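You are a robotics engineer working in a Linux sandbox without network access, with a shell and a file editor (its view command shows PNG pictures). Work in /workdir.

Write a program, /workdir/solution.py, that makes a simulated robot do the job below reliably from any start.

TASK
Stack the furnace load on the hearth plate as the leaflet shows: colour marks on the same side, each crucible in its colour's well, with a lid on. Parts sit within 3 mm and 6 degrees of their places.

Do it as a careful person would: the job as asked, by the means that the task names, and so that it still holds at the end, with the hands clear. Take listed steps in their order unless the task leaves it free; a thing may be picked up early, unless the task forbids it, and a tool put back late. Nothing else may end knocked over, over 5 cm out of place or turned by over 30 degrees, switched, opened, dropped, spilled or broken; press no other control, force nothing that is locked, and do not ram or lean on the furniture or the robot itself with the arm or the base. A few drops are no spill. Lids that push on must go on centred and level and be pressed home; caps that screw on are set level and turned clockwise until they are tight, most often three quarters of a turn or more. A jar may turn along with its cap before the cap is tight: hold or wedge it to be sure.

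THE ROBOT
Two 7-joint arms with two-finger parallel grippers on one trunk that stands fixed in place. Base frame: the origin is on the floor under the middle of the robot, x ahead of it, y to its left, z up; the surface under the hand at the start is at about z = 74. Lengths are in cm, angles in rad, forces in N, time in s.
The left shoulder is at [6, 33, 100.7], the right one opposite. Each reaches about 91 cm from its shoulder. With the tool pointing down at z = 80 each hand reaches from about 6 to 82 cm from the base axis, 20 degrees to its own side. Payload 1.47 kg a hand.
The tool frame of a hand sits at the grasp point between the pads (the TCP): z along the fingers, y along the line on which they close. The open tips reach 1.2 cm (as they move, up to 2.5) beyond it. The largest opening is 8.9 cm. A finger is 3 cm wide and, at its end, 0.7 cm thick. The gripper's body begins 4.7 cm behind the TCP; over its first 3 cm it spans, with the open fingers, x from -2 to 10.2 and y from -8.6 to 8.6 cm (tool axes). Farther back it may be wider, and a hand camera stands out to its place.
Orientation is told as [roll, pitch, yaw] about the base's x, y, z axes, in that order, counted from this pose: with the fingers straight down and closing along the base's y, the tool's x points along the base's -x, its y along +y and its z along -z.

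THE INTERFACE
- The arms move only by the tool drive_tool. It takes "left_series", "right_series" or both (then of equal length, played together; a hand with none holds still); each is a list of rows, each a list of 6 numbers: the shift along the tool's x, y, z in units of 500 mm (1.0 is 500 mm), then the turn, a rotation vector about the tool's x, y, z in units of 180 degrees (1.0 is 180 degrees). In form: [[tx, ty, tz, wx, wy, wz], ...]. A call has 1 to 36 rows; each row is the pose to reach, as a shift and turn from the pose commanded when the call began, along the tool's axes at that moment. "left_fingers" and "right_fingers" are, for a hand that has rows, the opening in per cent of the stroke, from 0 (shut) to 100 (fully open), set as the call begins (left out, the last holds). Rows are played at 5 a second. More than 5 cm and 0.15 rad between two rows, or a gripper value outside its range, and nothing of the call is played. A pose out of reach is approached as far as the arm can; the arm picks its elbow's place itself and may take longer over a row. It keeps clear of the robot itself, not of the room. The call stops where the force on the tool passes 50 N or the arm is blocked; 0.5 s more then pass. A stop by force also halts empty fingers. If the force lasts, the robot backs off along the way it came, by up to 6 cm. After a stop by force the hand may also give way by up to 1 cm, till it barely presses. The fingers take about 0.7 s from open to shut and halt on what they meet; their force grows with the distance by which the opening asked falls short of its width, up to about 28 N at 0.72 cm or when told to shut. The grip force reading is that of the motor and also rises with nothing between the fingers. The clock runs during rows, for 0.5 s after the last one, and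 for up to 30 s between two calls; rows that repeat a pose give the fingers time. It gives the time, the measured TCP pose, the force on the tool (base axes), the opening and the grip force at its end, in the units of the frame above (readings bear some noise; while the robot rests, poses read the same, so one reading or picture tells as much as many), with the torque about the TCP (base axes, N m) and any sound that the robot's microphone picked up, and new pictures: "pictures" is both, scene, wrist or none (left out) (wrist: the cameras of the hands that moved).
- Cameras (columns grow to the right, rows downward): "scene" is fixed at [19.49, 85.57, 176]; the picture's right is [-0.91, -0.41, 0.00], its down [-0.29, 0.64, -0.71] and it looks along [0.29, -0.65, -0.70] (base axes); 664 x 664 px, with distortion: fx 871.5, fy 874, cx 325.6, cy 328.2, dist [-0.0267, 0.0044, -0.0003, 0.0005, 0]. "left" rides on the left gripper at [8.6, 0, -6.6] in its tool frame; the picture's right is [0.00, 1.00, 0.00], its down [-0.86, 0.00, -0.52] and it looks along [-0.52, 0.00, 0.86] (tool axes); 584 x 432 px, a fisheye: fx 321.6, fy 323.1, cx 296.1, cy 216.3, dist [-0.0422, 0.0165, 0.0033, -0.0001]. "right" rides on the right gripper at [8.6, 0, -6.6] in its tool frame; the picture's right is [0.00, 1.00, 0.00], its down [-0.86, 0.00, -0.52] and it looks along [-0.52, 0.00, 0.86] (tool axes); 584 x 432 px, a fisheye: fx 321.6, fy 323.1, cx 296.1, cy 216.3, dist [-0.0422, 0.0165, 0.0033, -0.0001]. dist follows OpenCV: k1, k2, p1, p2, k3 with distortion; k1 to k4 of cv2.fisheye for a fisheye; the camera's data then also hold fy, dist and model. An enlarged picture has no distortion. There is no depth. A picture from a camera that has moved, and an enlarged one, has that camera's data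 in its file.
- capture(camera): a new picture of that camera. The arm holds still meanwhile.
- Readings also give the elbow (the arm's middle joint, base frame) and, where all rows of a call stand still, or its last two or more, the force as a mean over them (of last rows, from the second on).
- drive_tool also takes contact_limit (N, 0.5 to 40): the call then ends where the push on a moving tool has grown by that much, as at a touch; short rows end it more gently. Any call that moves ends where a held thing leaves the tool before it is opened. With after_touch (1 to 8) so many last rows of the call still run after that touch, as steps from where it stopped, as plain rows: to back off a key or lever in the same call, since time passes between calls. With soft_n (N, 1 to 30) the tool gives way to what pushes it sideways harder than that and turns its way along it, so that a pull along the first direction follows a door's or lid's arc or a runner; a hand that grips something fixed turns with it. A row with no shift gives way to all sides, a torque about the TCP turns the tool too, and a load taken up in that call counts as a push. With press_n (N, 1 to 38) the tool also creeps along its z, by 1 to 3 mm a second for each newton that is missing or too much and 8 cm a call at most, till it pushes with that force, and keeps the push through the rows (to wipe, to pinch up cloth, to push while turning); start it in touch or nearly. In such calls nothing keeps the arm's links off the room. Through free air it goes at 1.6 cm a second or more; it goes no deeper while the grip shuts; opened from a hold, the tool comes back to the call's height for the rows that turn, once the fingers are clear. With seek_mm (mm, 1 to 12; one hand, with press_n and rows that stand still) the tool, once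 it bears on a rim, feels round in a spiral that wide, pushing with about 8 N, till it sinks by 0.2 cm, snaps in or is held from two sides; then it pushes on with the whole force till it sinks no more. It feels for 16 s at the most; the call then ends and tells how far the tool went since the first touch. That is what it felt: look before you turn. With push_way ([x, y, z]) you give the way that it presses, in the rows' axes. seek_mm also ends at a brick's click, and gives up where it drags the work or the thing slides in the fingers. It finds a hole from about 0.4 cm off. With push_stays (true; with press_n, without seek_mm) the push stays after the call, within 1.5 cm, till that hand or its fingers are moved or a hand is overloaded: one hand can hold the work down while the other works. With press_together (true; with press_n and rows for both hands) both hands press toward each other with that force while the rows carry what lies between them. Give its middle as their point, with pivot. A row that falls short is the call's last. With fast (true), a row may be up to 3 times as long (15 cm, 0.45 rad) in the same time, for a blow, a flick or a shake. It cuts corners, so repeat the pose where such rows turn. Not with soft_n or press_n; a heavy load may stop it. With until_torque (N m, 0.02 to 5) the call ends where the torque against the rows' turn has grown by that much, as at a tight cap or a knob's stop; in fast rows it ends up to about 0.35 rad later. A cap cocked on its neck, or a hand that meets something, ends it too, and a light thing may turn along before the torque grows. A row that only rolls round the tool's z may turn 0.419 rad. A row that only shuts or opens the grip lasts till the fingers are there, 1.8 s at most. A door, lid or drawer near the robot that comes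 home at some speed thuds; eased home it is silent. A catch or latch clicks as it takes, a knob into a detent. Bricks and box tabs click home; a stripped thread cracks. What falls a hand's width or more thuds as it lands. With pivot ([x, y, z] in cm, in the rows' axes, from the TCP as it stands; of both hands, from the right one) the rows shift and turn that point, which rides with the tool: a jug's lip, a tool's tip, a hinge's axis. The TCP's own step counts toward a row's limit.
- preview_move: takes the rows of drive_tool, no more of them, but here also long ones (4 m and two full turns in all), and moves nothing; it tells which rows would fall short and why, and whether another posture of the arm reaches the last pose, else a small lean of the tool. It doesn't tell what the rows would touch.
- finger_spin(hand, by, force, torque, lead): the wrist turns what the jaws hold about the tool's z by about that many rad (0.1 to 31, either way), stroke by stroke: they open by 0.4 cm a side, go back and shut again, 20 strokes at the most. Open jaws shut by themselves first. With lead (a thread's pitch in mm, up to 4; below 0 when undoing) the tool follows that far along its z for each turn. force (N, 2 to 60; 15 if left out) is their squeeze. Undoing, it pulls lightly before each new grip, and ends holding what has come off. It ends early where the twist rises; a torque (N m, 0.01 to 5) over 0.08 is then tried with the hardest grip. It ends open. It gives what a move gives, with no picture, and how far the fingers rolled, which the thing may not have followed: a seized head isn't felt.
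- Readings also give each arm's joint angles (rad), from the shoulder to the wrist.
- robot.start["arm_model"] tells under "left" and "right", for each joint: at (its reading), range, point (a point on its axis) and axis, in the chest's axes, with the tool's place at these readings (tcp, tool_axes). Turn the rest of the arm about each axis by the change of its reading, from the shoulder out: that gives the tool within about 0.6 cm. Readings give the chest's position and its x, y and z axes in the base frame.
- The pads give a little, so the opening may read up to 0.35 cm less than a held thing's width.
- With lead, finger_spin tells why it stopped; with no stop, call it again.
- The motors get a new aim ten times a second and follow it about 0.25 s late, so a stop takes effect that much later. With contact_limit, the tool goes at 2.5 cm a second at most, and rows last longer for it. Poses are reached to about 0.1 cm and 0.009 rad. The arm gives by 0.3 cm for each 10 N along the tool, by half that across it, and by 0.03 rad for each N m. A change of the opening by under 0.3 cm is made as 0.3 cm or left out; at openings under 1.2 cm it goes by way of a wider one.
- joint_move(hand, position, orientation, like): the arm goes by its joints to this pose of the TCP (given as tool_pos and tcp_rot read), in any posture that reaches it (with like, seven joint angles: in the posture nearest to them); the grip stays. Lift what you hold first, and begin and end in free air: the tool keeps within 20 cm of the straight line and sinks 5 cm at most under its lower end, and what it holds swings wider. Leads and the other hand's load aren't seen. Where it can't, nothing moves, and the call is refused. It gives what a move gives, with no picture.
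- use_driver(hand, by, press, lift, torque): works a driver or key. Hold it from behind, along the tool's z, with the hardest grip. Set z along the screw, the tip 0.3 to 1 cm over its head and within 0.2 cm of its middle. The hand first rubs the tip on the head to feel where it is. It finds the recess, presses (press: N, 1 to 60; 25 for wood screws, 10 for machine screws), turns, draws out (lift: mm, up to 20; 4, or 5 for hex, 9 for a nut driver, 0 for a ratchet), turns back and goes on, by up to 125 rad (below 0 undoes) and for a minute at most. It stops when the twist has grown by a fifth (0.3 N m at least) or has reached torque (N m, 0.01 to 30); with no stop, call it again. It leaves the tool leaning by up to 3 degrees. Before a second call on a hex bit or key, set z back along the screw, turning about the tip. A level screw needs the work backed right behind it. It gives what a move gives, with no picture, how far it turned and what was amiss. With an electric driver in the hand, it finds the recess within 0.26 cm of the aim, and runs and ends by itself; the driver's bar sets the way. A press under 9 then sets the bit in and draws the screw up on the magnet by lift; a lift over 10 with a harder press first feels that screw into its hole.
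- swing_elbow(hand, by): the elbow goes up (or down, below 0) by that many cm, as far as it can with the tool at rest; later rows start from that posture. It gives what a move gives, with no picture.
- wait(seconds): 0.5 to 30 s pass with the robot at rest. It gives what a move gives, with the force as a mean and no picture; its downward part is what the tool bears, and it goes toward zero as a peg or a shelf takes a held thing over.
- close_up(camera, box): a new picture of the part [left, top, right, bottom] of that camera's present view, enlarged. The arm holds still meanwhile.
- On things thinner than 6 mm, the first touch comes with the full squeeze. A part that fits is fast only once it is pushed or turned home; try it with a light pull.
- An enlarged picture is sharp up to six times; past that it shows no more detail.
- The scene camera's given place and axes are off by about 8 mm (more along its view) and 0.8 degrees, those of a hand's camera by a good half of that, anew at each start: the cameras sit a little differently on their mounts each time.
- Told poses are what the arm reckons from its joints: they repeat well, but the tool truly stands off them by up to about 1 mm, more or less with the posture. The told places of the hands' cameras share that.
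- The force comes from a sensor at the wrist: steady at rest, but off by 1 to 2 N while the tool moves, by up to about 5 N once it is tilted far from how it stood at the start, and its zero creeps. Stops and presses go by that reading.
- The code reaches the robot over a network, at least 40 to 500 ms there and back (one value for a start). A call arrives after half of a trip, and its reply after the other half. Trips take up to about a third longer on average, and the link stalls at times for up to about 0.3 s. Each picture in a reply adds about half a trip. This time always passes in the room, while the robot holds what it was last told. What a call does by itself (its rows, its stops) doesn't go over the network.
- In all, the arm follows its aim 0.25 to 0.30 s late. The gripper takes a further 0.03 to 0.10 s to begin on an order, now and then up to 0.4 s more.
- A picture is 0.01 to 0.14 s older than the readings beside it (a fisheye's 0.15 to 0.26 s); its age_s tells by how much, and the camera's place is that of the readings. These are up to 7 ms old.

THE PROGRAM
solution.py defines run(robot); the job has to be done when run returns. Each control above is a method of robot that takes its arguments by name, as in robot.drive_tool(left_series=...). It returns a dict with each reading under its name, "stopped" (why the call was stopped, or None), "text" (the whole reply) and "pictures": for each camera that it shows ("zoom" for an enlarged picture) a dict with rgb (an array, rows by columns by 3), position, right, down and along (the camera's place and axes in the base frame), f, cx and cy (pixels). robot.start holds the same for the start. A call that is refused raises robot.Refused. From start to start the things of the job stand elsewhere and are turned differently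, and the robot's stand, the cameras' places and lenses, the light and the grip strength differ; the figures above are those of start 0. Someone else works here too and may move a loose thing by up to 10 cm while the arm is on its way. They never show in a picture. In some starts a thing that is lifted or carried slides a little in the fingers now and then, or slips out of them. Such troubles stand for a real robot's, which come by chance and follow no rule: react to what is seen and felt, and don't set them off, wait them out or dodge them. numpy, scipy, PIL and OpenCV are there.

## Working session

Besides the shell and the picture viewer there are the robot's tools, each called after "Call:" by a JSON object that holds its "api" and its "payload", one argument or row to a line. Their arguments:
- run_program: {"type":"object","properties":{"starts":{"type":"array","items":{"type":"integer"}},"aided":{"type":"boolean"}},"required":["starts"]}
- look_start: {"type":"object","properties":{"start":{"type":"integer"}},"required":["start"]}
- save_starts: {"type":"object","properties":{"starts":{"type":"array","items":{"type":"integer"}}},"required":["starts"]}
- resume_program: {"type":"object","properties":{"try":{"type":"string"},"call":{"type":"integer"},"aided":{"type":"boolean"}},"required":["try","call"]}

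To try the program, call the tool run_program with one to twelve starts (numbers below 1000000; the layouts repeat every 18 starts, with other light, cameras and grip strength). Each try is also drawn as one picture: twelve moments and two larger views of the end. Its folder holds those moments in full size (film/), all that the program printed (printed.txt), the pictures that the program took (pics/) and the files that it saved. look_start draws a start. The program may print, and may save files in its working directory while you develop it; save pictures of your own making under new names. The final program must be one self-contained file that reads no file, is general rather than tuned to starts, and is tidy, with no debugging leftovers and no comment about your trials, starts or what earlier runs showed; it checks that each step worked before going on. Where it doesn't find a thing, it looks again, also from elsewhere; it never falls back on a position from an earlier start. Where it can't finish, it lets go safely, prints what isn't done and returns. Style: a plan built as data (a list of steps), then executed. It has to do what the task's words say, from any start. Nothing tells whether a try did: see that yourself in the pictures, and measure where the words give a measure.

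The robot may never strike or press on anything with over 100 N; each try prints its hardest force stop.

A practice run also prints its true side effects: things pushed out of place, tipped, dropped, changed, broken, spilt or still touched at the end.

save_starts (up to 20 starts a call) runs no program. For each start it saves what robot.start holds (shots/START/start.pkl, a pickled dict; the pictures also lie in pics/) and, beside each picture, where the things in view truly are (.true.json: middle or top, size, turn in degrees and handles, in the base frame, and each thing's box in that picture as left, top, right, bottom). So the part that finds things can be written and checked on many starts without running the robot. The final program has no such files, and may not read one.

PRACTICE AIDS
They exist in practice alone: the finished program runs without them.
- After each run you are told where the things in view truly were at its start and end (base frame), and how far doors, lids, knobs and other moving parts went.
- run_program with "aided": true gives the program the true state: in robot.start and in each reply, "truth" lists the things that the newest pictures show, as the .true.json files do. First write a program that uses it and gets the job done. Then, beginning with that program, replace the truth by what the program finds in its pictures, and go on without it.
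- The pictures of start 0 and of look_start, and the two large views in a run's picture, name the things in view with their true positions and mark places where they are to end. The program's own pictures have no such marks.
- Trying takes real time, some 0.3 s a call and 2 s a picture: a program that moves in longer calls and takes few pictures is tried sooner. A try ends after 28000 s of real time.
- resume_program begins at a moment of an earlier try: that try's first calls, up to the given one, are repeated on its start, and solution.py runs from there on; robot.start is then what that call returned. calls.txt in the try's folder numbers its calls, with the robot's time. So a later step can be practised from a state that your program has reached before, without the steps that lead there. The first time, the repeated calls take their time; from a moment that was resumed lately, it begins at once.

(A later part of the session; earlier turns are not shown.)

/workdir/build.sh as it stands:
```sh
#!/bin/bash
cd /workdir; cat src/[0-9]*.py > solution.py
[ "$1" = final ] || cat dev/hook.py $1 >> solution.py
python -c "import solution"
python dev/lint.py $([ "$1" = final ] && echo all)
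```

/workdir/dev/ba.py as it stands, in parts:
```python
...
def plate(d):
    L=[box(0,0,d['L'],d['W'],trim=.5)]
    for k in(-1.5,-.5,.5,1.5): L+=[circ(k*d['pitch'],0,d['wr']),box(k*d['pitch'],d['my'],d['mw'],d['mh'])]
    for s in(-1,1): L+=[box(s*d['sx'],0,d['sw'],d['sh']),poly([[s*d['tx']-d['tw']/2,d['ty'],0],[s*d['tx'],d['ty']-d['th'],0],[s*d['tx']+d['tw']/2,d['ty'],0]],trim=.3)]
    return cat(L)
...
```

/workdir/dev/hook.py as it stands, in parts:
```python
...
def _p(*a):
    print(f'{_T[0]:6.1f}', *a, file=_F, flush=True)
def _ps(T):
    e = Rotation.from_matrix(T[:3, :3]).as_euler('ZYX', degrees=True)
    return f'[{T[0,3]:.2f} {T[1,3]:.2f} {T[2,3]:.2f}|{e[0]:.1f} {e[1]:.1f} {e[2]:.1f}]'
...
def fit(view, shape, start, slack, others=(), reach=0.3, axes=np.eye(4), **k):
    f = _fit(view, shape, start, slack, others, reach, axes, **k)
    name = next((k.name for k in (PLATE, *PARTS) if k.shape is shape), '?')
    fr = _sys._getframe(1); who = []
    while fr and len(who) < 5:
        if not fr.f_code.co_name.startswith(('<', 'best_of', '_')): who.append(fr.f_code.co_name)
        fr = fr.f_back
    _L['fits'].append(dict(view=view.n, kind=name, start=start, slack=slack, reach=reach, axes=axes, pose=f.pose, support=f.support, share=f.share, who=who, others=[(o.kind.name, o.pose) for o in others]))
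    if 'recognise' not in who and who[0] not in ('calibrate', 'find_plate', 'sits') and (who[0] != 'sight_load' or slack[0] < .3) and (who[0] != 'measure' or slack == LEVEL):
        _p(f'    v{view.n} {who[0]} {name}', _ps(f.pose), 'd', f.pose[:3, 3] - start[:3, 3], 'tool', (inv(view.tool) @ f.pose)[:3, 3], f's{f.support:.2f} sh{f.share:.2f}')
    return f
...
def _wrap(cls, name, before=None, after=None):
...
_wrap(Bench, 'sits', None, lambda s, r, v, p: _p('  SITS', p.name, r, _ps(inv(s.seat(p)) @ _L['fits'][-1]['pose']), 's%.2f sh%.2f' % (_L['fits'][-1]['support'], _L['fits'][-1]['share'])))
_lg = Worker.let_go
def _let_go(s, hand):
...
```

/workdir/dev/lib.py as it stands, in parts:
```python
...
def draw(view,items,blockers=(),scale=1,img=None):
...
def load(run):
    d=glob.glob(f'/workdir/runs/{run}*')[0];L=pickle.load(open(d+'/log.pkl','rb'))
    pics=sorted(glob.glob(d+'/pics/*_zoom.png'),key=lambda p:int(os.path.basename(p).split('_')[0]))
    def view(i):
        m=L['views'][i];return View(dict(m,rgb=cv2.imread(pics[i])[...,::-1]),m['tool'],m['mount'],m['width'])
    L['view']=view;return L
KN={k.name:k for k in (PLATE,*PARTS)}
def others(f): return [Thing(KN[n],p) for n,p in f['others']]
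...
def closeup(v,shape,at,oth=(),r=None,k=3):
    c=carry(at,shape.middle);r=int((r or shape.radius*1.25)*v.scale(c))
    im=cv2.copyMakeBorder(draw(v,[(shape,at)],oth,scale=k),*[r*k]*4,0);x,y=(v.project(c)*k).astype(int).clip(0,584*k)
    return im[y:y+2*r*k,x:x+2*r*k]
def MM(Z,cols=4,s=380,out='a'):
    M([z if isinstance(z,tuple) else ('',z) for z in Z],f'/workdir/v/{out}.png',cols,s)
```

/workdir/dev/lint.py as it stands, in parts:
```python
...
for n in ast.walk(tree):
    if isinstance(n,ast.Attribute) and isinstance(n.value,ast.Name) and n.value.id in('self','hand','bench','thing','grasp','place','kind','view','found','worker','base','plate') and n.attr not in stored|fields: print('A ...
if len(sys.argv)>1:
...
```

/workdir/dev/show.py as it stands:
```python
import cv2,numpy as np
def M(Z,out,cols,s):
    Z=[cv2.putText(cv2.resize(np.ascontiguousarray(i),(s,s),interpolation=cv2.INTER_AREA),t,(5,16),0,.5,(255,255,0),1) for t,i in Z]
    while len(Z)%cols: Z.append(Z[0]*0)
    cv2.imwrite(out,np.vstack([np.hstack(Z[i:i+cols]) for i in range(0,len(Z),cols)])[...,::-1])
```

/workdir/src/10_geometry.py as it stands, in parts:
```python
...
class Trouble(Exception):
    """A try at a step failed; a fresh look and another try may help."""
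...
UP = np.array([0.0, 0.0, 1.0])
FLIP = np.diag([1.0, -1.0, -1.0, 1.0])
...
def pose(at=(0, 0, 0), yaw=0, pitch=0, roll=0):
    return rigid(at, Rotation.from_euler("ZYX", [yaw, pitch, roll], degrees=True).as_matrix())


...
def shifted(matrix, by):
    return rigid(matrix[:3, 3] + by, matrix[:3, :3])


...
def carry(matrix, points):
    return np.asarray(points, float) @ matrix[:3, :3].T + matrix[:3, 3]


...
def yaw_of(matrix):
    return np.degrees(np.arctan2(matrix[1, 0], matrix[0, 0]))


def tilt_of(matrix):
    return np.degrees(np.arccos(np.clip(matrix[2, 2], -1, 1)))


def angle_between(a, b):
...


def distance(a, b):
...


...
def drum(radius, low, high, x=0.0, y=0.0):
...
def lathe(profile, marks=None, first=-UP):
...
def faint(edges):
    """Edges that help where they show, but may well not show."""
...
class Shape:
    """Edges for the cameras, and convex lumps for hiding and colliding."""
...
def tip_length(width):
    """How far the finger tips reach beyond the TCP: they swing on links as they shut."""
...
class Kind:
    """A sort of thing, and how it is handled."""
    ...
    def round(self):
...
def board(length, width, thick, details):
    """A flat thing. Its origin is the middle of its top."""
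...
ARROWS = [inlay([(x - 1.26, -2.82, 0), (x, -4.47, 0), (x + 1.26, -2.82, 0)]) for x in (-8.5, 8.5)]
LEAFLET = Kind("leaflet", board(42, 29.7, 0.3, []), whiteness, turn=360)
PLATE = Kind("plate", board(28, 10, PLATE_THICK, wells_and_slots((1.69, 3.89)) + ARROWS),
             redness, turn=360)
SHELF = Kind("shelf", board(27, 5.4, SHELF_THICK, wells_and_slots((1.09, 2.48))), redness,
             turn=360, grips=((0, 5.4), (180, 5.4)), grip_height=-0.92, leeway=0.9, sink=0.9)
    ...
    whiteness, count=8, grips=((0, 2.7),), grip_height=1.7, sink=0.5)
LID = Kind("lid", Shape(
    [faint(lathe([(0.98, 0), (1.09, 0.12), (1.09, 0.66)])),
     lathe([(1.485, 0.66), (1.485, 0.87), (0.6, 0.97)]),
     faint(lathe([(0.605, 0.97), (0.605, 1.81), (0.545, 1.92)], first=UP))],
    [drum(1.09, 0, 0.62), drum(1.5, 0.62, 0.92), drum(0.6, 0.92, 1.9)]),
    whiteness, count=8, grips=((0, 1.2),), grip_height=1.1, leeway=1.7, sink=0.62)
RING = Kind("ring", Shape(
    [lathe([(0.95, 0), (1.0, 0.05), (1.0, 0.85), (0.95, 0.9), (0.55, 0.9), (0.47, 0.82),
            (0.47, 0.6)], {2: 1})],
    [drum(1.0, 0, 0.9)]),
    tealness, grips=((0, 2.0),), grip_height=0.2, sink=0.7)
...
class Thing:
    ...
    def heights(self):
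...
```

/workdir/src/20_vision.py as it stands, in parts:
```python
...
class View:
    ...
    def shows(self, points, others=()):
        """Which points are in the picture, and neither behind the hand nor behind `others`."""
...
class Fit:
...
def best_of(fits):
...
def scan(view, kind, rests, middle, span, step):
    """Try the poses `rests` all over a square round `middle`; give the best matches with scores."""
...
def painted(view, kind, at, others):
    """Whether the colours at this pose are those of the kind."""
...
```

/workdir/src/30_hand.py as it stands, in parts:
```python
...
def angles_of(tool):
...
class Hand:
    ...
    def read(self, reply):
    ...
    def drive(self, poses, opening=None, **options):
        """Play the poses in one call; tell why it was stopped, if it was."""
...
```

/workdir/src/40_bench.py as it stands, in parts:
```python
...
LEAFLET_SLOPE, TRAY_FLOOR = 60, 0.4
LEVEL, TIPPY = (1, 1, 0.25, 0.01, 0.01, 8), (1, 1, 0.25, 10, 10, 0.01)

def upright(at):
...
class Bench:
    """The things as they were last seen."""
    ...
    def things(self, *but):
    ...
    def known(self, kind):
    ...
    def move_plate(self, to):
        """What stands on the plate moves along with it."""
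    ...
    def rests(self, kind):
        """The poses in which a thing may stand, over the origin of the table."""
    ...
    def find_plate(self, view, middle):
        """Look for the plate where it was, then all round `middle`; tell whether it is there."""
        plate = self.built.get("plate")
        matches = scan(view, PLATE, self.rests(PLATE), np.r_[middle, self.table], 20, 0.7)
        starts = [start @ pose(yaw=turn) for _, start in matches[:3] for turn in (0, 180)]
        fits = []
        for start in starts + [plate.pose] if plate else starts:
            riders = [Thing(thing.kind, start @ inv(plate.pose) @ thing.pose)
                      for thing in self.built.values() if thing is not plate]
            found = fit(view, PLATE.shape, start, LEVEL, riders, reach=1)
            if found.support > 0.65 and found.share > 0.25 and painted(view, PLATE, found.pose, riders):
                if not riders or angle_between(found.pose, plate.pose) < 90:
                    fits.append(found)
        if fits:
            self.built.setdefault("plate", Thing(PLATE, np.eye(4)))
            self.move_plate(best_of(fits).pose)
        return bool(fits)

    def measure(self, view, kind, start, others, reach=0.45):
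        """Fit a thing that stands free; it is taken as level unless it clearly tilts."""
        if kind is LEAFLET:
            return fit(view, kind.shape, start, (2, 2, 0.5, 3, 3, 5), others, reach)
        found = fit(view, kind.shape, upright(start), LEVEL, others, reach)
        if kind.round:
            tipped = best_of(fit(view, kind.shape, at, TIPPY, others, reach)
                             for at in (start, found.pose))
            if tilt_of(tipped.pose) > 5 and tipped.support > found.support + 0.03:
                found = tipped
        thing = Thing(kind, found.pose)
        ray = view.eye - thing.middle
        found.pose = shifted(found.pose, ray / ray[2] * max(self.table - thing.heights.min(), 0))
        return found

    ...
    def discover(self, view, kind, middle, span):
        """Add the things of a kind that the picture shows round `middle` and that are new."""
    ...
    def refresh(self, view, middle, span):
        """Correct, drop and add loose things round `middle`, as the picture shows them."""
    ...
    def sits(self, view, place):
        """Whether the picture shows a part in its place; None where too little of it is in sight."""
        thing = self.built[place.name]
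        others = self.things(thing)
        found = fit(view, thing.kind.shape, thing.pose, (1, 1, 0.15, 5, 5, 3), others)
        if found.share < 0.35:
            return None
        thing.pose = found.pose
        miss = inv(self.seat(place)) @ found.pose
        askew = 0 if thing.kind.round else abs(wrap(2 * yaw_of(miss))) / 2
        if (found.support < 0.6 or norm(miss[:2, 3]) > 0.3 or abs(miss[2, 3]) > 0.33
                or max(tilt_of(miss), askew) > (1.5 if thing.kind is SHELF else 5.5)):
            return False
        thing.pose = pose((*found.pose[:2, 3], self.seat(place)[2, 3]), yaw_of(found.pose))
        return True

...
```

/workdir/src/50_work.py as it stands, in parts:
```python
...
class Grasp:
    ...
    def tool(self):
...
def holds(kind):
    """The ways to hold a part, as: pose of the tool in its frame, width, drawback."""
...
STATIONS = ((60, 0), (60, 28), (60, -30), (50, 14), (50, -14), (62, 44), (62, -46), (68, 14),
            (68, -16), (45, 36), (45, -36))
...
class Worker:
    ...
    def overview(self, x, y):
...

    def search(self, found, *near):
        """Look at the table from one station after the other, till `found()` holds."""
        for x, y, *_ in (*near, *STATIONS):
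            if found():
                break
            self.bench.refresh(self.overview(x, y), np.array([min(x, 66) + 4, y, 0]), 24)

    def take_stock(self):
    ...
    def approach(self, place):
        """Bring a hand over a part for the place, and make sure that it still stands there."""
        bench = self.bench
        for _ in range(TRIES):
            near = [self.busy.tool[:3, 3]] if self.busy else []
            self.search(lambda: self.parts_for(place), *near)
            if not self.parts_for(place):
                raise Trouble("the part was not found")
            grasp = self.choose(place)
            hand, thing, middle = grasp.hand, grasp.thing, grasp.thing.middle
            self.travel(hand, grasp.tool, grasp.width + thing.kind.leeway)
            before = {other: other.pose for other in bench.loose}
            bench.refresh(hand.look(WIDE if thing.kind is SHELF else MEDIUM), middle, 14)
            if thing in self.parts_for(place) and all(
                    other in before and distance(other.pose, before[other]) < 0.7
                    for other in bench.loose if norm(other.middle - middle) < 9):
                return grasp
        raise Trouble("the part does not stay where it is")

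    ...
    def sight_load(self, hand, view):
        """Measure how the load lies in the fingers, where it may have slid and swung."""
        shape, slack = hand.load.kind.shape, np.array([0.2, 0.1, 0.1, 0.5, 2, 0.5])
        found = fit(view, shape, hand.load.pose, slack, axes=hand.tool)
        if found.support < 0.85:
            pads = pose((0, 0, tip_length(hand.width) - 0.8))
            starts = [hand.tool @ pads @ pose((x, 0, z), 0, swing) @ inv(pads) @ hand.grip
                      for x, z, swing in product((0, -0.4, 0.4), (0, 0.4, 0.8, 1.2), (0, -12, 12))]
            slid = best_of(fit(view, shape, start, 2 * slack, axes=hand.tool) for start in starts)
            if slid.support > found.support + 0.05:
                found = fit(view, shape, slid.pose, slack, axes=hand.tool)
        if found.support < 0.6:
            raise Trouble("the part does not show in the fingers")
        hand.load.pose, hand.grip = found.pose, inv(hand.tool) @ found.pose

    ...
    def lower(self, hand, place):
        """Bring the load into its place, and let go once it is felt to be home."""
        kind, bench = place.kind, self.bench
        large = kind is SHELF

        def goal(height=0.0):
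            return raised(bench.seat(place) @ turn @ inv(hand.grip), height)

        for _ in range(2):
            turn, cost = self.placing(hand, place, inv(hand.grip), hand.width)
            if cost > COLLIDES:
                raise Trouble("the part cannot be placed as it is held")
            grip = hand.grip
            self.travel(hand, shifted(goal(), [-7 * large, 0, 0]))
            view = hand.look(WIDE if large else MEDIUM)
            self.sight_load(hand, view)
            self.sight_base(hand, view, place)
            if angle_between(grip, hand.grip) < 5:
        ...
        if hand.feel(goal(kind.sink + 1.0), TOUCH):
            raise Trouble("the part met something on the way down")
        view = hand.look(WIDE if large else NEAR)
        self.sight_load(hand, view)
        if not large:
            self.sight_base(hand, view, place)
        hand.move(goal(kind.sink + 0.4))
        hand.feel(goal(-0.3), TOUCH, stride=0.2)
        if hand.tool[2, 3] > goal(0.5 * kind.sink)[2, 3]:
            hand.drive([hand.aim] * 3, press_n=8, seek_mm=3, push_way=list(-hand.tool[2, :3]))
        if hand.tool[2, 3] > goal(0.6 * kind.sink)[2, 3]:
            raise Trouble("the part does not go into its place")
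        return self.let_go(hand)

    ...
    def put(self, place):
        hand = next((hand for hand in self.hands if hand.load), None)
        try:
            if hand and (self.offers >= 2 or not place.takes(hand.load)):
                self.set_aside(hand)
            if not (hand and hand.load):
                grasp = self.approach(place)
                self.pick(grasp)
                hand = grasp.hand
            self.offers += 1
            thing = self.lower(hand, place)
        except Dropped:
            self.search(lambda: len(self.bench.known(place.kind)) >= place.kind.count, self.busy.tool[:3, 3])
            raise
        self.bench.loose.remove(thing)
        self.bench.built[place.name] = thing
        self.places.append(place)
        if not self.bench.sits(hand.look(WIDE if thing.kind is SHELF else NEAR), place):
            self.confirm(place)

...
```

```bash
cd /workdir/dev; cat > t22.py <<'E'
from lib import *
out=[]
L=load('012_start12')
for n in (39,40,41):
    f=[f for f in L['fits'] if f['who'][0] in('sight_load','measure') and f['view']==n and f['kind']=='ring'][0]
    v=L['view'](n); out.append(closeup(v,RING.shape,f['pose'],k=3,r=2))
F=[f for f in L['fits'] if f['who'][0]=='sits']
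for f in F[-3:]:
    v=L['view'](f['view']); out.append((str(f['view']),draw(v,[(LID.shape,f['pose'])]+[(t.kind.shape,t.pose) for t in others(f) if t.kind is SHELF])))
for f in [f for f in L['fits'] if f['kind']=='leaflet'][:3]: print(f['view'],f['pose'][:3,3],f['support'],f['share'])
for f in [f for f in L['fits'] if f['who'][0]=='find_plate'][-7:]: print(f['view'],f['pose'][:3,3],yaw_of(f['pose']),f['support'],f['share'])
out.append(draw(L['view'](14),[]));out.append(draw(L['view'](F[-3]['view']-1),[]))
MM(out)
E
python t22.py
```

```text
137 [63.907 -5.533 76.184] 92.11522144184153 0.6938775510204082 0.256993006993007
137 [63.909 -5.563 76.183] -87.8829057080975 0.7313432835820896 0.23426573426573427
137 [63.768 -1.747 76.2  ] 92.11683382066418 0.8705035971223022 0.243006993006993
137 [63.767 -1.747 76.213] -87.88193951728677 0.971830985915493 0.24825174825174826
137 [63.642  1.66  76.179] 92.11649214427204 0.725925925925926 0.23601398601398602
137 [63.641  1.675 76.177] -87.8837271758933 0.6944444444444444 0.2517482517482518
137 [63.767 -1.748 76.221] -87.88356571457052 1.0 0.2465034965034965
```

View /workdir/v/a.png

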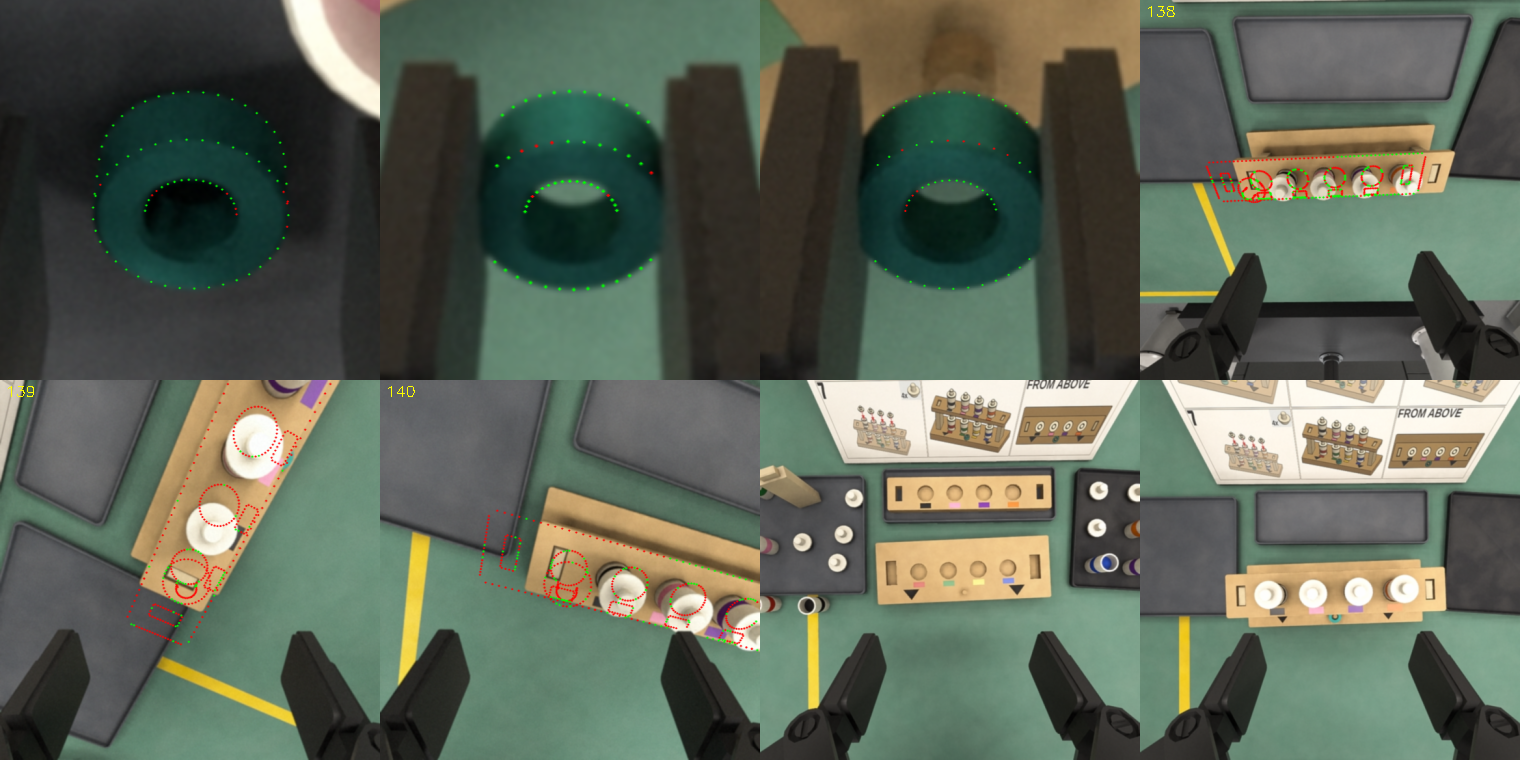

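```bash
cd /workdir; sed -n '126,129p' runs/012_start12/calls.txt | cut -c1-200; cat > solution.py <<'E'
def run(robot):
    s=robot.start; print(s['left_tool_pos'],s['left_tcp_rot'],s['left_contact_force'])
    for i in range(2):
        r=robot.drive_tool(left_series=[[0]*6]*5,press_n=6,soft_n=1)
        print(r['time'],r['left_tool_pos'],r['left_tcp_rot'],r['left_contact_force'],r['stopped'])
E
```

```text
126 284.1 s drive_tool
127 286.0 s drive_tool
128 288.8 s drive_tool
129 290.2 s drive_tool
```

Call:
{"api": "resume_program", "payload": {
  "try": "012_start12",
  "call": 127
}}

```text
start 12: the program ran to its end; ended at 289 s after 2 calls; force stops 0; side effects: fl hearth is still touched; fl ring is still touched; picture: runs/013_start12/film.png
truly, at the start (base frame, cm): hearth plate middle [63.8, -1.8, 75.5], turned -88.0 degrees; kiln shelf middle [76.5, -3.0, 75.1], turned -90.0 degrees; kiln prop middle [76.1, 24.1, 78.4], turned -163.0 degrees; kiln prop middle [75.5, -37.2, 78.4], turned -94.0 degrees; firing ring middle [70.0, 36.9, 75.0], turned -90.0 degrees; red powder crucible middle [58.6, 30.6, 76.0], turned 157.0 degrees; crucible lid middle [68.8, 24.8, 75.5], turned 55.0 degrees; green powder crucible middle [77.6, 31.3, 76.4], turned -116.0 degrees; crucible lid middle [70.0, 17.9, 75.5], turned -90.0 degrees; yellow powder crucible middle [69.7, -36.9, 76.4], turned -94.0 degrees; crucible lid middle [65.3, 19.0, 75.5], turned 80.0 degrees; blue powder crucible middle [64.3, -23.7, 76.4], turned -94.0 degrees; crucible lid middle [76.0, 16.1, 75.6], turned -94.0 degrees; black powder crucible middle [58.4, 22.3, 76.0], turned -129.0 degrees; crucible lid middle [63.5, -36.4, 75.5], turned -94.0 degrees; pink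 powder crucible middle [68.2, 30.6, 76.4], turned -107.0 degrees
truly, at the end (base frame, cm): hearth plate middle [63.8, -1.8, 75.5], turned -88.0 degrees; kiln shelf middle [76.5, -3.0, 75.1], turned -90.0 degrees; kiln prop middle [63.4, 9.8, 79.2], turned 92.0 degrees; kiln prop middle [64.1, -13.3, 79.2], turned -88.0 degrees; firing ring middle [60.2, -1.8, 76.7], turned -101.0 degrees; red powder crucible middle [58.6, 30.6, 76.0], turned 157.0 degrees; crucible lid middle [68.8, 24.8, 75.5], turned 55.0 degrees; green powder crucible middle [77.6, 31.3, 76.4], turned -116.0 degrees; crucible lid middle [70.0, 17.9, 75.5], turned -90.0 degrees; yellow powder crucible middle [69.7, -36.9, 76.4], turned -94.0 degrees; crucible lid middle [65.3, 19.0, 75.5], turned 80.0 degrees; blue powder crucible middle [64.3, -23.7, 76.4], turned -94.0 degrees; crucible lid middle [76.0, 16.1, 75.6], turned -94.0 degrees; black powder crucible middle [58.4, 22.3, 76.0], turned -129.0 degrees; crucible lid middle [63.5, -36.4, 75.5], turned -94.0 degrees; pink powder crucible middle [68.2, 30.6, 76.4], turned -107.0 degrees
[60.34, -2.02, 79.26] [0.0, 0.028, 2.649] [-0.3, 0.2, 0.3]
287.6 [60.21, -1.96, 79.1] [0.0, 0.028, 2.649] [-1.7, 0.6, 3.9] None
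289.3 [60.21, -1.87, 78.73] [-0.002, 0.026, 2.651] [-2.1, 1.7, 5.1] None
```

```bash
cd /workdir/dev; cat > t23.py <<'E'
from lib import *
out=[]
L=load('012_start12')
F=[f for f in L['fits'] if f['who'][0]=='sits' and f['kind']=='lid']
for f in F[1:3]+F[5:6]+F[-4:-3]:
    v=L['view'](f['view']); out.append((str(f['view']),closeup(v,LID.shape,f['pose'],others(f),k=4,r=2)))
for f in F[1:3]+F[5:6]+F[-4:-3]:
    v=L['view'](f['view']);g=fit(v,LID.shape,f['start'],(1,1,.05,.01,.01,.01),others(f)); out.append((str(g.support),closeup(v,LID.shape,g.pose,others(f),k=4,r=2)))
MM(out)
E
python t23.py
```

```text
(no output)
```

View /workdir/v/a.png

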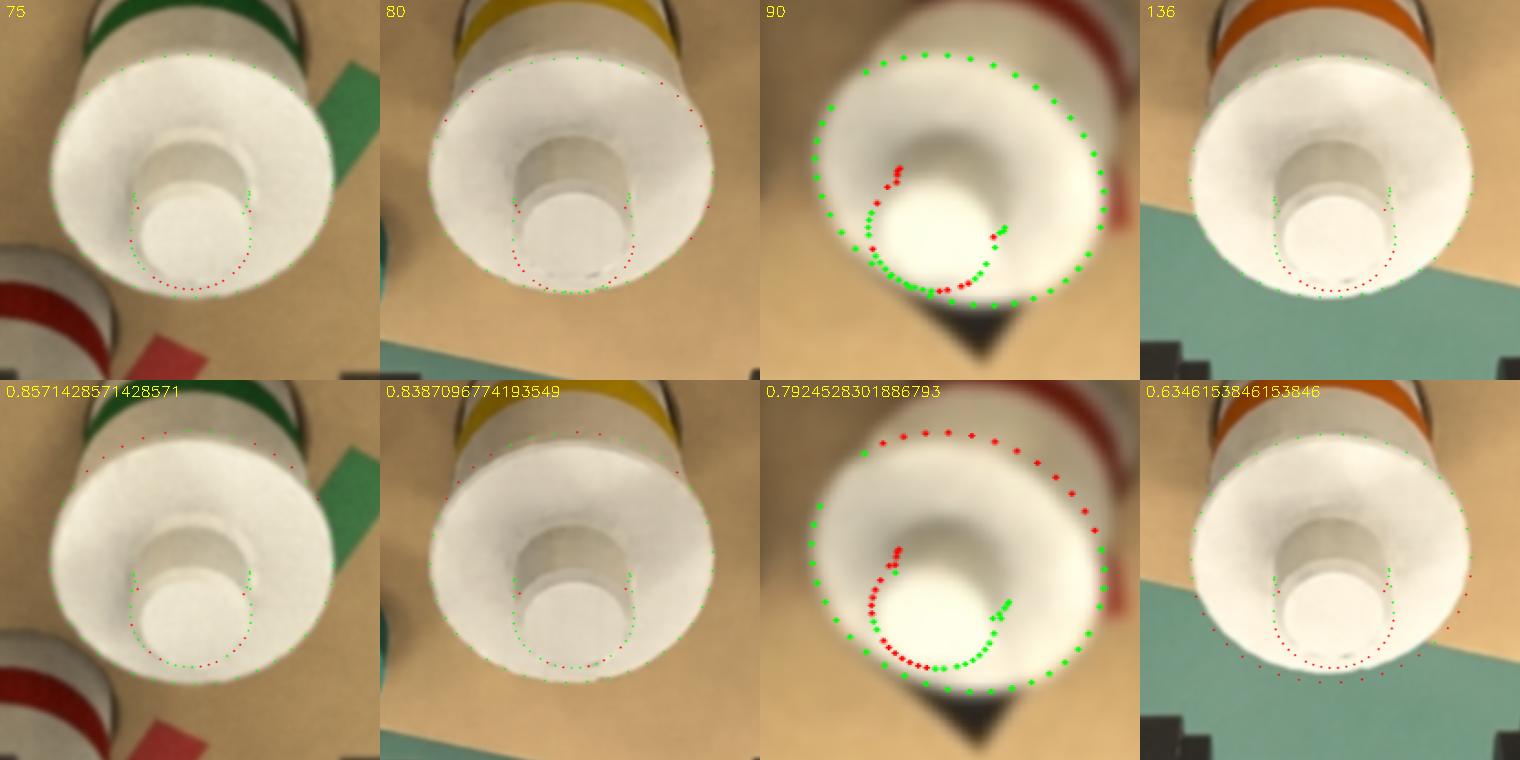

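```bash
cd /workdir; python - <<'E'
def sub(f,a,b):
    s=open(f).read(); assert a in s,(f,a); open(f,'w').write(s.replace(a,b,1))
g='src/10_geometry.py'
sub(g,'''LID = Kind("lid", Shape(
    [faint(lathe([(0.98, 0), (1.09, 0.12), (1.09, 0.66)])),
     lathe([(1.485, 0.66), (1.485, 0.87), (0.6, 0.97)]),
     faint(lathe([(0.605, 0.97), (0.605, 1.81), (0.545, 1.92)], first=UP))],
    [drum(1.09, 0, 0.62), drum(1.5, 0.62, 0.92), drum(0.6, 0.92, 1.9)]),
    whiteness, count=8, grips=((0, 1.2),), grip_height=1.1, leeway=1.7, sink=0.62)''',
'''KNOB = faint(lathe([(0.605, 0.97), (0.605, 1.81), (0.545, 1.92)], {0: -1}, first=UP))
LID_LUMPS = [drum(1.09, 0, 0.62), drum(1.5, 0.62, 0.92), drum(0.6, 0.92, 1.9)]
LID = Kind("lid", Shape(
    [faint(lathe([(0.98, 0), (1.09, 0.12), (1.09, 0.66)])),
     lathe([(1.485, 0.66), (1.485, 0.87), (0.6, 0.97)]), KNOB], LID_LUMPS),
    whiteness, count=8, grips=((0, 1.2),), grip_height=1.1, leeway=1.7, sink=0.62)
# Against a white crucible, only the upper edge of a lid's brim shows.
SEATED_LID = Shape([lathe([(1.485, 0.85), (1.485, 0.87), (0.6, 0.97)]), KNOB], LID_LUMPS)''')
sub(g,'''LEAFLET = Kind("leaflet", board(42, 29.7, 0.3, []), whiteness, turn=360)
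''','''LEAFLET = Kind("leaflet", board(42, 29.7, 0.3, []), whiteness, turn=360)
LEAFLET.shape.edges = LEAFLET.shape.edges[LEAFLET.shape.edges[:, 1] < -6]   # seen from above: its foot
''')
b='src/40_bench.py'
sub(b,'''found = fit(view, thing.kind.shape, thing.pose, (1, 1, 0.15, 5, 5, 3), others)''','''shape = SEATED_LID if thing.kind is LID else thing.kind.shape
        found = fit(view, shape, thing.pose, (1, 1, 0.15, 5, 5, 3), others)''')
sub('dev/hook.py',"if k.shape is shape), '?')","if k.shape is shape), 'lid')")
E
cd dev; cat > t24.py <<'E'
from lib import *
for run in ('012_start12','010_start3','010_start2','010_start0'):
    L=load(run);R=[]
    for f in L['fits']:
        if f['kind']=='lid' and f['who'][0] in('sits','check') and f['support']>.5:
            v=L['view'](f['view']);g=fit(v,SEATED_LID,upright(f['start']),(1,1,.15,5,5,3),others(f))
            R.append((tilt_of(g.pose),g.support,g.pose[2,3]-(78.68 if g.pose[2,3]<82 else 85.78)))
    print(run,'sits tilt/support/dz');print(np.array(R).T.round(2))
    R=[]
    for f in L['fits']:
        if f['kind']=='lid' and f['who'][0] in('sight_load','measure') and (f['who'][0]=='sight_load' or f['who'][1]=='pick' and f['slack']==LEVEL):
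            v=L['view'](f['view']);g=fit(v,LID.shape,f['start'],f['slack'],others(f),f['reach'],f['axes'])
            R.append(np.r_[(inv(v.tool)@g.pose)[[0,2],3]-(inv(v.tool)@f['pose'])[[0,2],3],g.support-f['support']])
    print('  change',np.mean(R,0),np.std(R,0))
E
python t24.py
cat > t25.py <<'E'
from lib import *
for run in ('012_start12','010_start3','010_start2','010_start0'):
    L=load(run)
    for n in range(10,16):
        if any('refresh' in f['who'] and f['view']==n for f in L['fits']): break
    v=L['view'](n);b=Bench();b.table=74.2
    m=scan(v,LEAFLET,b.rests(LEAFLET),np.array([64,0,74.2]),24,.7)
    print(run,n,[(round(float(s),2),p[:3,3].round(1)) for s,p in m[:3]]);b.discover(v,LEAFLET,np.array([64,0,0]),24);print([(t.pose[:3,3],Rotation.from_matrix(t.pose[:3,:3]).as_euler('ZYX',degrees=True)) for t in b.loose])
E
python t25.py
```

```text
012_start12 sits tilt/support/dz
[[ 0.49  1.44  1.34  0.58  0.56  1.79  2.92  2.52  0.24  1.23  0.5   1.11  1.38]
 [ 0.94  0.97  0.87  1.    0.96  1.    0.97  1.    1.    0.93  0.98  0.97  1.  ]
 [-0.1  -0.06  0.01 -0.06  0.02  0.02  0.05  0.08  0.09 -0.11 -0.12  0.05  0.03]]
  change [-0.014  0.022  0.022] [0.15  0.085 0.106]
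010_start3 sits tilt/support/dz
[[ 0.47  1.08  0.58  1.25  0.81  1.29  1.21  1.69]
 [ 0.97  0.94  0.98  0.94  0.98  0.88  0.99  0.98]
 [-0.08 -0.09 -0.08 -0.02 -0.05 -0.1  -0.05  0.01]]
  change [ 0.02  -0.016  0.007] [0.115 0.094 0.062]
010_start2 sits tilt/support/dz
[[ 1.27  1.69  1.5   0.97  1.52  0.81  1.03  1.12]
 [ 0.86  0.86  0.83  0.93  0.85  1.    0.8   0.88]
 [-0.21 -0.17 -0.11 -0.02 -0.17 -0.26 -0.12 -0.05]]
  change [-0.005  0.013  0.001] [0.016 0.054 0.009]
010_start0 sits tilt/support/dz
[[ 0.99  1.54  1.2   0.51  1.38  1.35  1.17  0.29]
 [ 0.96  0.91  0.97  0.94  0.85  0.99  0.81  0.97]
 [-0.05 -0.23 -0.05 -0.04 -0.15 -0.04 -0.19 -0.1 ]]
  change [-0.002 -0.001  0.006] [0.009 0.01  0.011]
012_start12 14 [(0.96, array([90.3, -2.8, 87.3])), (0.66, array([89.6,  0.7, 87.3])), (0.66, array([90.3, -8.4, 87.3]))]
[(array([89.786, -2.701, 87.684]), array([-89.696,  -0.333,  59.905]))]
010_start3 11 [(0.98, array([84.7, -2.8, 87.3])), (0.65, array([85.4, -8.4, 87.3])), (0.59, array([84.7,  7. , 87.3]))]
[(array([84.715, -2.93 , 87.69 ]), array([-90.058,  -0.146,  60.021]))]
010_start2 11 [(0.98, array([84.7,  2.1, 87.3])), (0.62, array([84.7, -7.7, 87.3])), (0.61, array([76.3, -4.9, 87.3]))]
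[(array([84.629,  2.149, 87.54 ]), array([-89.848,  -0.016,  59.803]))]
010_start0 11 [(0.97, array([84.7, -2.8, 87.3])), (0.64, array([85.4, -8.4, 87.3])), (0.59, array([83.3, 11.2, 87.3]))]
[(array([84.698, -2.957, 87.658]), array([-90.067,  -0.102,  60.064]))]
```

```bash
cd /workdir/dev; cat > t24.py <<'E'
from lib import *
out=[]
for run in ('012_start12','010_start3'):
    L=load(run)
    for f in L['fits']:
        if f['kind']=='lid' and f['who'][0] in('sight_load','measure') and (f['who'][0]=='sight_load' and f['slack'][0]<.3 or f['who'][1]=='pick' and tuple(f['slack'])==LEVEL):
            v=L['view'](f['view']);g=fit(v,LID.shape,f['start'],f['slack'],others(f),f['reach'],f['axes'])
            if distance(g.pose,f['pose'])>.08:
                print(run,f['view'],f['who'][0],*[(inv(v.tool)@p)[:3,3].round(2) for p in(f['start'],f['pose'],g.pose)],round(f['support'],2),round(g.support,2))
                out.append((str(f['view']),closeup(v,LID.shape,g.pose,k=3,r=2.2)))
MM(out[:8])
E
python t24.py
```

```text
012_start12 124 sight_load [-0.85 -0.02  3.72] [-0.84 -0.02  3.73] [-0.72 -0.11  3.71] 0.79 0.81
010_start3 59 sight_load [0.02 0.   3.64] [-0.07 -0.07  3.64] [ 0.02 -0.02  3.65] 0.61 0.88
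010_start3 105 measure [ 0.08 -0.03  3.58] [ 0.16 -0.03  3.2 ] [ 0.72 -0.04  2.73] 0.88 0.81
```

View /workdir/v/a.png

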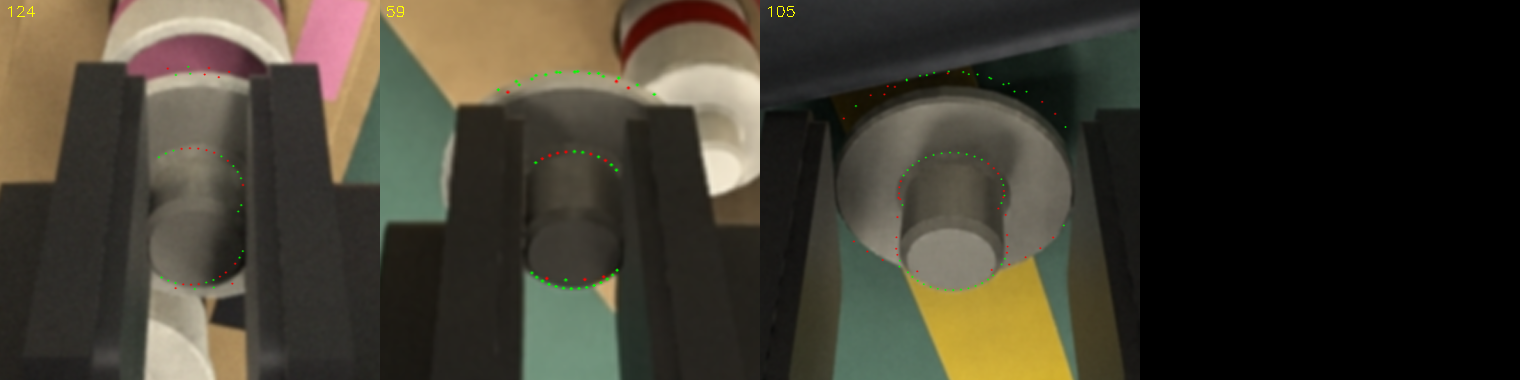

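```bash
cd /workdir; python - <<'E'
def sub(f,a,b):
    s=open(f).read(); assert a in s,(f,a); open(f,'w').write(s.replace(a,b,1))
b='src/40_bench.py'
sub(b,'''            if found.support > 0.65 and found.share > 0.25 and painted(view, PLATE, found.pose, riders):
                if not riders or angle_between(found.pose, plate.pose) < 90:
                    fits.append(found)
        if fits:
            self.built.setdefault("plate", Thing(PLATE, np.eye(4)))
            self.move_plate(best_of(fits).pose)''','''            if (found.support > 0.78 and found.share > 0.15 and painted(view, PLATE, found.pose, riders)
                    and not (riders and angle_between(found.pose, plate.pose) > 90)):
                fits.append(found)
        if fits:
            self.built.setdefault("plate", Thing(PLATE, np.eye(4)))
            self.move_plate(max(fits, key=lambda found: found.support).pose)''')
sub(b,'''        found = fit(view, kind.shape, upright(start), LEVEL, others, reach)
        if kind.round:''','''
        def lifted(at, by):
            """The pose that looks the same from the camera, but is higher."""
            ray = view.eye - carry(at, kind.shape.middle)
            return shifted(at, ray / ray[2] * by)

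        def height(at):
            return Thing(kind, at).heights.min() - self.table

        level = upright(start)
        floors = (TRAY_FLOOR, 0) if height(level) < 1 else (height(level),)
        found = best_of(fit(view, kind.shape, lifted(level, floor - height(level)), LEVEL, others, reach)
                        for floor in floors)
        if kind.round:''')
sub(b,'''        thing = Thing(kind, found.pose)
        ray = view.eye - thing.middle
        found.pose = shifted(found.pose, ray / ray[2] * max(self.table - thing.heights.min(), 0))
        return found''','''        return Fit(lifted(found.pose, max(-height(found.pose), 0)), found.support, found.share)''')
sub(b,'LEVEL, TIPPY = (1, 1, 0.25, 0.01, 0.01, 8)','LEVEL, TIPPY = (1, 1, 0.12, 0.01, 0.01, 8)')
sub(b,'found = fit(view, PLATE.shape, start, LEVEL, riders, reach=1)','found = fit(view, PLATE.shape, start, (1, 1, 0.5, 0.5, 0.5, 8), riders, reach=1)')
w='src/50_work.py'
sub(w,'''        shape, slack = hand.load.kind.shape, np.array([0.2, 0.1, 0.1, 0.5, 2, 0.5])
        found = fit(view, shape, hand.load.pose, slack, axes=hand.tool)
        if found.support < 0.85:
            pads = pose((0, 0, tip_length(hand.width) - 0.8))
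            starts = [hand.tool @ pads @ pose((x, 0, z), 0, swing) @ inv(pads) @ hand.grip
                      for x, z, swing in product((0, -0.4, 0.4), (0, 0.4, 0.8, 1.2), (0, -12, 12))]
            slid = best_of(fit(view, shape, start, 2 * slack, axes=hand.tool) for start in starts)
            if slid.support > found.support + 0.05:
                found = fit(view, shape, slid.pose, slack, axes=hand.tool)''','''        shape, axes = hand.load.kind.shape, pose(yaw=angles_of(hand.tool)[0])
        found = fit(view, shape, hand.load.pose, (0.04, 0.04, 0.2, 0.5, 2, 0.5), axes=axes)
        if found.support < 0.85:
            pads = shifted(axes, carry(hand.tool, (0, 0, tip_length(hand.width) - 0.8)))
            starts = [pads @ pose((x, 0, -sunk), 0, swing) @ inv(pads) @ hand.load.pose
                      for x, sunk, swing in product((0, -0.4, 0.4), (0, 0.4, 0.8, 1.2), (0, -12, 12))]
            slid = best_of(fit(view, shape, start, (0.2, 0.04, 0.2, 0.5, 5, 0.5), axes=axes)
                           for start in starts)
            if slid.support > found.support + 0.13:
                found = slid''')
sub(w,'''        if hand.tool[2, 3] > goal(0.5 * kind.sink)[2, 3]:
            hand.drive([hand.aim] * 3, press_n=8, seek_mm=3, push_way=list(-hand.tool[2, :3]))
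        if hand.tool[2, 3] > goal(0.6 * kind.sink)[2, 3]:
            raise Trouble("the part does not go into its place")
''','''        down = list(hand.tool[2, :3] * -1)
        if not home():
            hand.drive([hand.aim] * 12, press_n=6, soft_n=1, push_way=down)
        if not home() and kind is not RING:
            hand.drive([hand.aim] * 3, press_n=8, seek_mm=3, push_way=down)
        if not home():
            raise Trouble("the part does not go into its place")
''')
sub(w,'''        for _ in range(2):
            turn, cost''','''        def home():
            return hand.tool[2, 3] < goal(0.5 * kind.sink)[2, 3]

        for _ in range(2):
            turn, cost''')
sub(w,'''    def search(self, found, *near):
        """Look at the table from one station after the other, till `found()` holds."""
        for x, y, *_ in (*near, *STATIONS):
            if found():
                break
            self.bench.refresh(self.overview(x, y), np.array([min(x, 66) + 4, y, 0]), 24)
''','''    def scout(self, x, y):
        self.bench.refresh(self.overview(x, y), np.array([min(x, 66) + 4, y, 0]), 24)

    def search(self, found, *near):
        """Look at the table from one station after the other, till `found()` holds."""
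        for spot in (*near, *STATIONS):
            if found():
                break
            self.scout(*spot)
''')
sub(w,"near = [self.busy.tool[:3, 3]]","near = [self.busy.tool[:2, 3]]")
sub(w,"self.search(lambda: len(self.bench.known(place.kind)) >= place.kind.count, self.busy.tool[:3, 3])","self.scout(*self.busy.tool[:2, 3])")
sub('dev/hook.py',"slack[0] < .3","slack[0] < .1")
sub('dev/hook.py',"_lg = Worker.let_go","""_wrap(Worker, 'sight_load', None, lambda s, r, h, v: _p('    grip', _ps(h.grip @ FLIP)))
_lg = Worker.let_go""")
E
./build.sh; cd dev; cat > t26.py <<'E'
from lib import *
b=Bench();b.table=74.2
for run in ('012_start12','010_start3','010_start2','010_start0'):
    L=load(run);R={}
    for f in L['fits']:
        if f['who'][:2]==['measure','pick'] and f['slack'][3]<1:
            v=L['view'](f['view']);g=b.measure(v,KN[f['kind']],f['start'],others(f))
            R.setdefault(f['kind'],[]).append(f'{g.pose[2,3]:.2f}/{tilt_of(g.pose):.0f}/{g.support:.2f}')
    for k in R: print(run,k,*R[k])
    bb=Bench();print(bb.find_plate(L['view'](0),(60,0)),[t.pose[:3,3] for t in bb.things()])
E
python t26.py
```

```text
UNDEFINED self in top
UNDEFINED thing in top
ATTR? found sum 466
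012_start12 prop 74.52/0/0.94 74.69/0/0.95
012_start12 ring 74.20/0/0.47 74.57/0/0.87
012_start12 crucible 74.20/0/0.96 74.51/0/0.92 74.63/0/0.95 74.64/0/0.98 74.65/0/0.98 74.20/0/0.94 74.50/0/0.98 74.64/0/0.98 74.63/0/0.98
012_start12 lid 74.46/0/0.97 74.54/0/0.97 74.58/0/0.96 74.58/0/0.96 74.45/0/0.97 74.36/0/0.90 74.59/0/0.98 74.58/0/1.00
012_start12 shelf 75.72/0/0.91
False []
010_start3 prop 74.66/0/0.94 74.67/0/0.93
010_start3 ring 74.56/7/0.36 74.64/0/0.99
010_start3 crucible 74.59/0/0.99 74.60/0/0.95 74.58/0/0.98 74.56/0/0.93 74.62/0/0.96 74.60/0/0.99 74.61/0/1.00 74.62/0/0.99
010_start3 lid 74.57/0/1.00 74.58/0/1.00 74.55/0/0.98 74.56/0/0.97 74.50/0/0.99 74.68/0/0.85 74.63/0/0.89 74.63/6/0.97
010_start3 shelf 75.68/0/0.86
True [array([56.239, -2.278, 75.401])]
010_start2 prop 74.58/0/0.96 74.67/0/0.98
010_start2 ring 74.65/0/0.98
010_start2 crucible 74.54/0/0.97 74.28/0/0.20 74.24/0/0.98 74.56/0/0.97 74.58/0/0.97 74.55/0/0.94 74.56/0/0.96 74.59/0/0.97 74.60/0/0.97
010_start2 lid 74.56/0/0.97 74.55/0/1.00 74.57/0/0.97 74.56/0/0.99 74.55/0/0.96 74.45/14/0.98 74.49/0/0.97 74.51/0/0.99
010_start2 shelf 75.65/0/0.83
True [array([59.271,  3.935, 75.677])]
010_start0 prop 74.68/0/0.97 74.64/0/0.98
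010_start0 ring 74.63/0/1.00
010_start0 crucible 74.60/0/0.99 74.58/0/0.95 74.57/0/0.95 74.57/0/0.99 74.57/0/0.99 74.57/0/0.97 74.57/0/0.96 74.57/0/0.95
010_start0 lid 74.46/14/0.99 74.55/0/0.96 74.50/0/0.97 74.53/0/0.99 74.20/0/0.97 74.58/0/0.99 74.56/0/0.99 74.56/0/0.97
010_start0 shelf 75.66/0/0.82
True [array([56.182, -3.104, 75.954])]
```

```bash
cd /workdir/dev; sed -i "s/|{'_F'}/|{'_F','self','thing'}/; s/'found',//" lint.py; cat > t27.py <<'E'
from lib import *
b=Bench();b.table=74.2
L=load('010_start3');out=[]
f=[f for f in L['fits'] if f['view']==105][0];v=L['view'](105)
ray=v.eye-carry(f['start'],LID.shape.middle)
for z in (74.2,74.6):
    st=shifted(f['start'],ray/ray[2]*(z-f['start'][2,3]))
    for reach in (.45,.25):
        g=fit(v,LID.shape,st,LEVEL,others(f),reach);print(z,reach,st[:3,3],g.pose[:3,3],g.support);out.append(closeup(v,LID.shape,g.pose,k=3,r=2.2))
L=load('012_start12')
for n in (0,1,2,3):
    v=L['view'](n)
    for s,p in scan(v,PLATE,Bench().rests(PLATE),np.array([60,0,74.]),20,.7)[:3]:
        g=[fit(v,PLATE.shape,p@pose(yaw=y),(1,1,.5,.5,.5,8),reach=1) for y in(0,180)]
        print(n,round(s,2),p[:3,3],[(round(x.support,2),round(x.share,2),bool(painted(v,PLATE,x.pose,[]))) for x in g])
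        if n==0 and len(out)<7: out.append(draw(v,[(PLATE.shape,best_of(g).pose)]))
MM(out)
E
python t27.py
```

```text
74.2 0.45 [53.368 23.611 74.2  ] [53.469 23.608 74.47 ] 0.7540983606557377
74.2 0.25 [53.368 23.611 74.2  ] [53.488 23.593 74.495] 0.7741935483870968
74.6 0.45 [53.736 23.514 74.6  ] [53.644 23.544 74.677] 0.8450704225352113
74.6 0.25 [53.736 23.514 74.6  ] [53.64  23.543 74.675] 0.8235294117647058
0 0.74 [64.2 -1.4 76. ] [(np.float64(0.73), np.float64(1.0), False), (np.float64(1.0), np.float64(1.0), False)]
0 0.46 [64.2 -6.3 76. ] [(np.float64(0.45), np.float64(1.0), False), (np.float64(0.57), np.float64(1.0), False)]
0 0.45 [64.2  2.8 76. ] [(np.float64(0.47), np.float64(1.0), False), (np.float64(0.58), np.float64(1.0), False)]
1 0.4 [64.2 -1.4 76. ] [(np.float64(0.73), np.float64(0.51), False), (np.float64(1.0), np.float64(0.51), True)]
1 0.37 [62.8 11.9 76. ] [(np.float64(0.26), np.float64(1.0), False), (np.float64(0.24), np.float64(1.0), False)]
1 0.35 [63.5  7.7 76. ] [(np.float64(0.3), np.float64(0.85), False), (np.float64(0.36), np.float64(0.85), False)]
2 0.41 [63.5 -6.3 76. ] [(np.float64(0.52), np.float64(0.7), False), (np.float64(0.67), np.float64(0.71), False)]
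2 0.4 [62.8 -1.4 76. ] [(np.float64(0.75), np.float64(0.56), False), (np.float64(1.0), np.float64(0.56), True)]
2 0.36 [ 78.2 -10.5  76. ] [(np.float64(0.33), np.float64(0.85), False), (np.float64(0.3), np.float64(0.85), False)]
3 0.72 [64.2 -1.4 76. ] [(np.float64(0.73), np.float64(1.0), False), (np.float64(0.99), np.float64(1.0), True)]
3 0.48 [64.2  2.8 76. ] [(np.float64(0.46), np.float64(1.0), False), (np.float64(0.58), np.float64(1.0), False)]
3 0.47 [64.2 -6.3 76. ] [(np.float64(0.49), np.float64(0.84), False), (np.float64(0.63), np.float64(0.84), False)]
```

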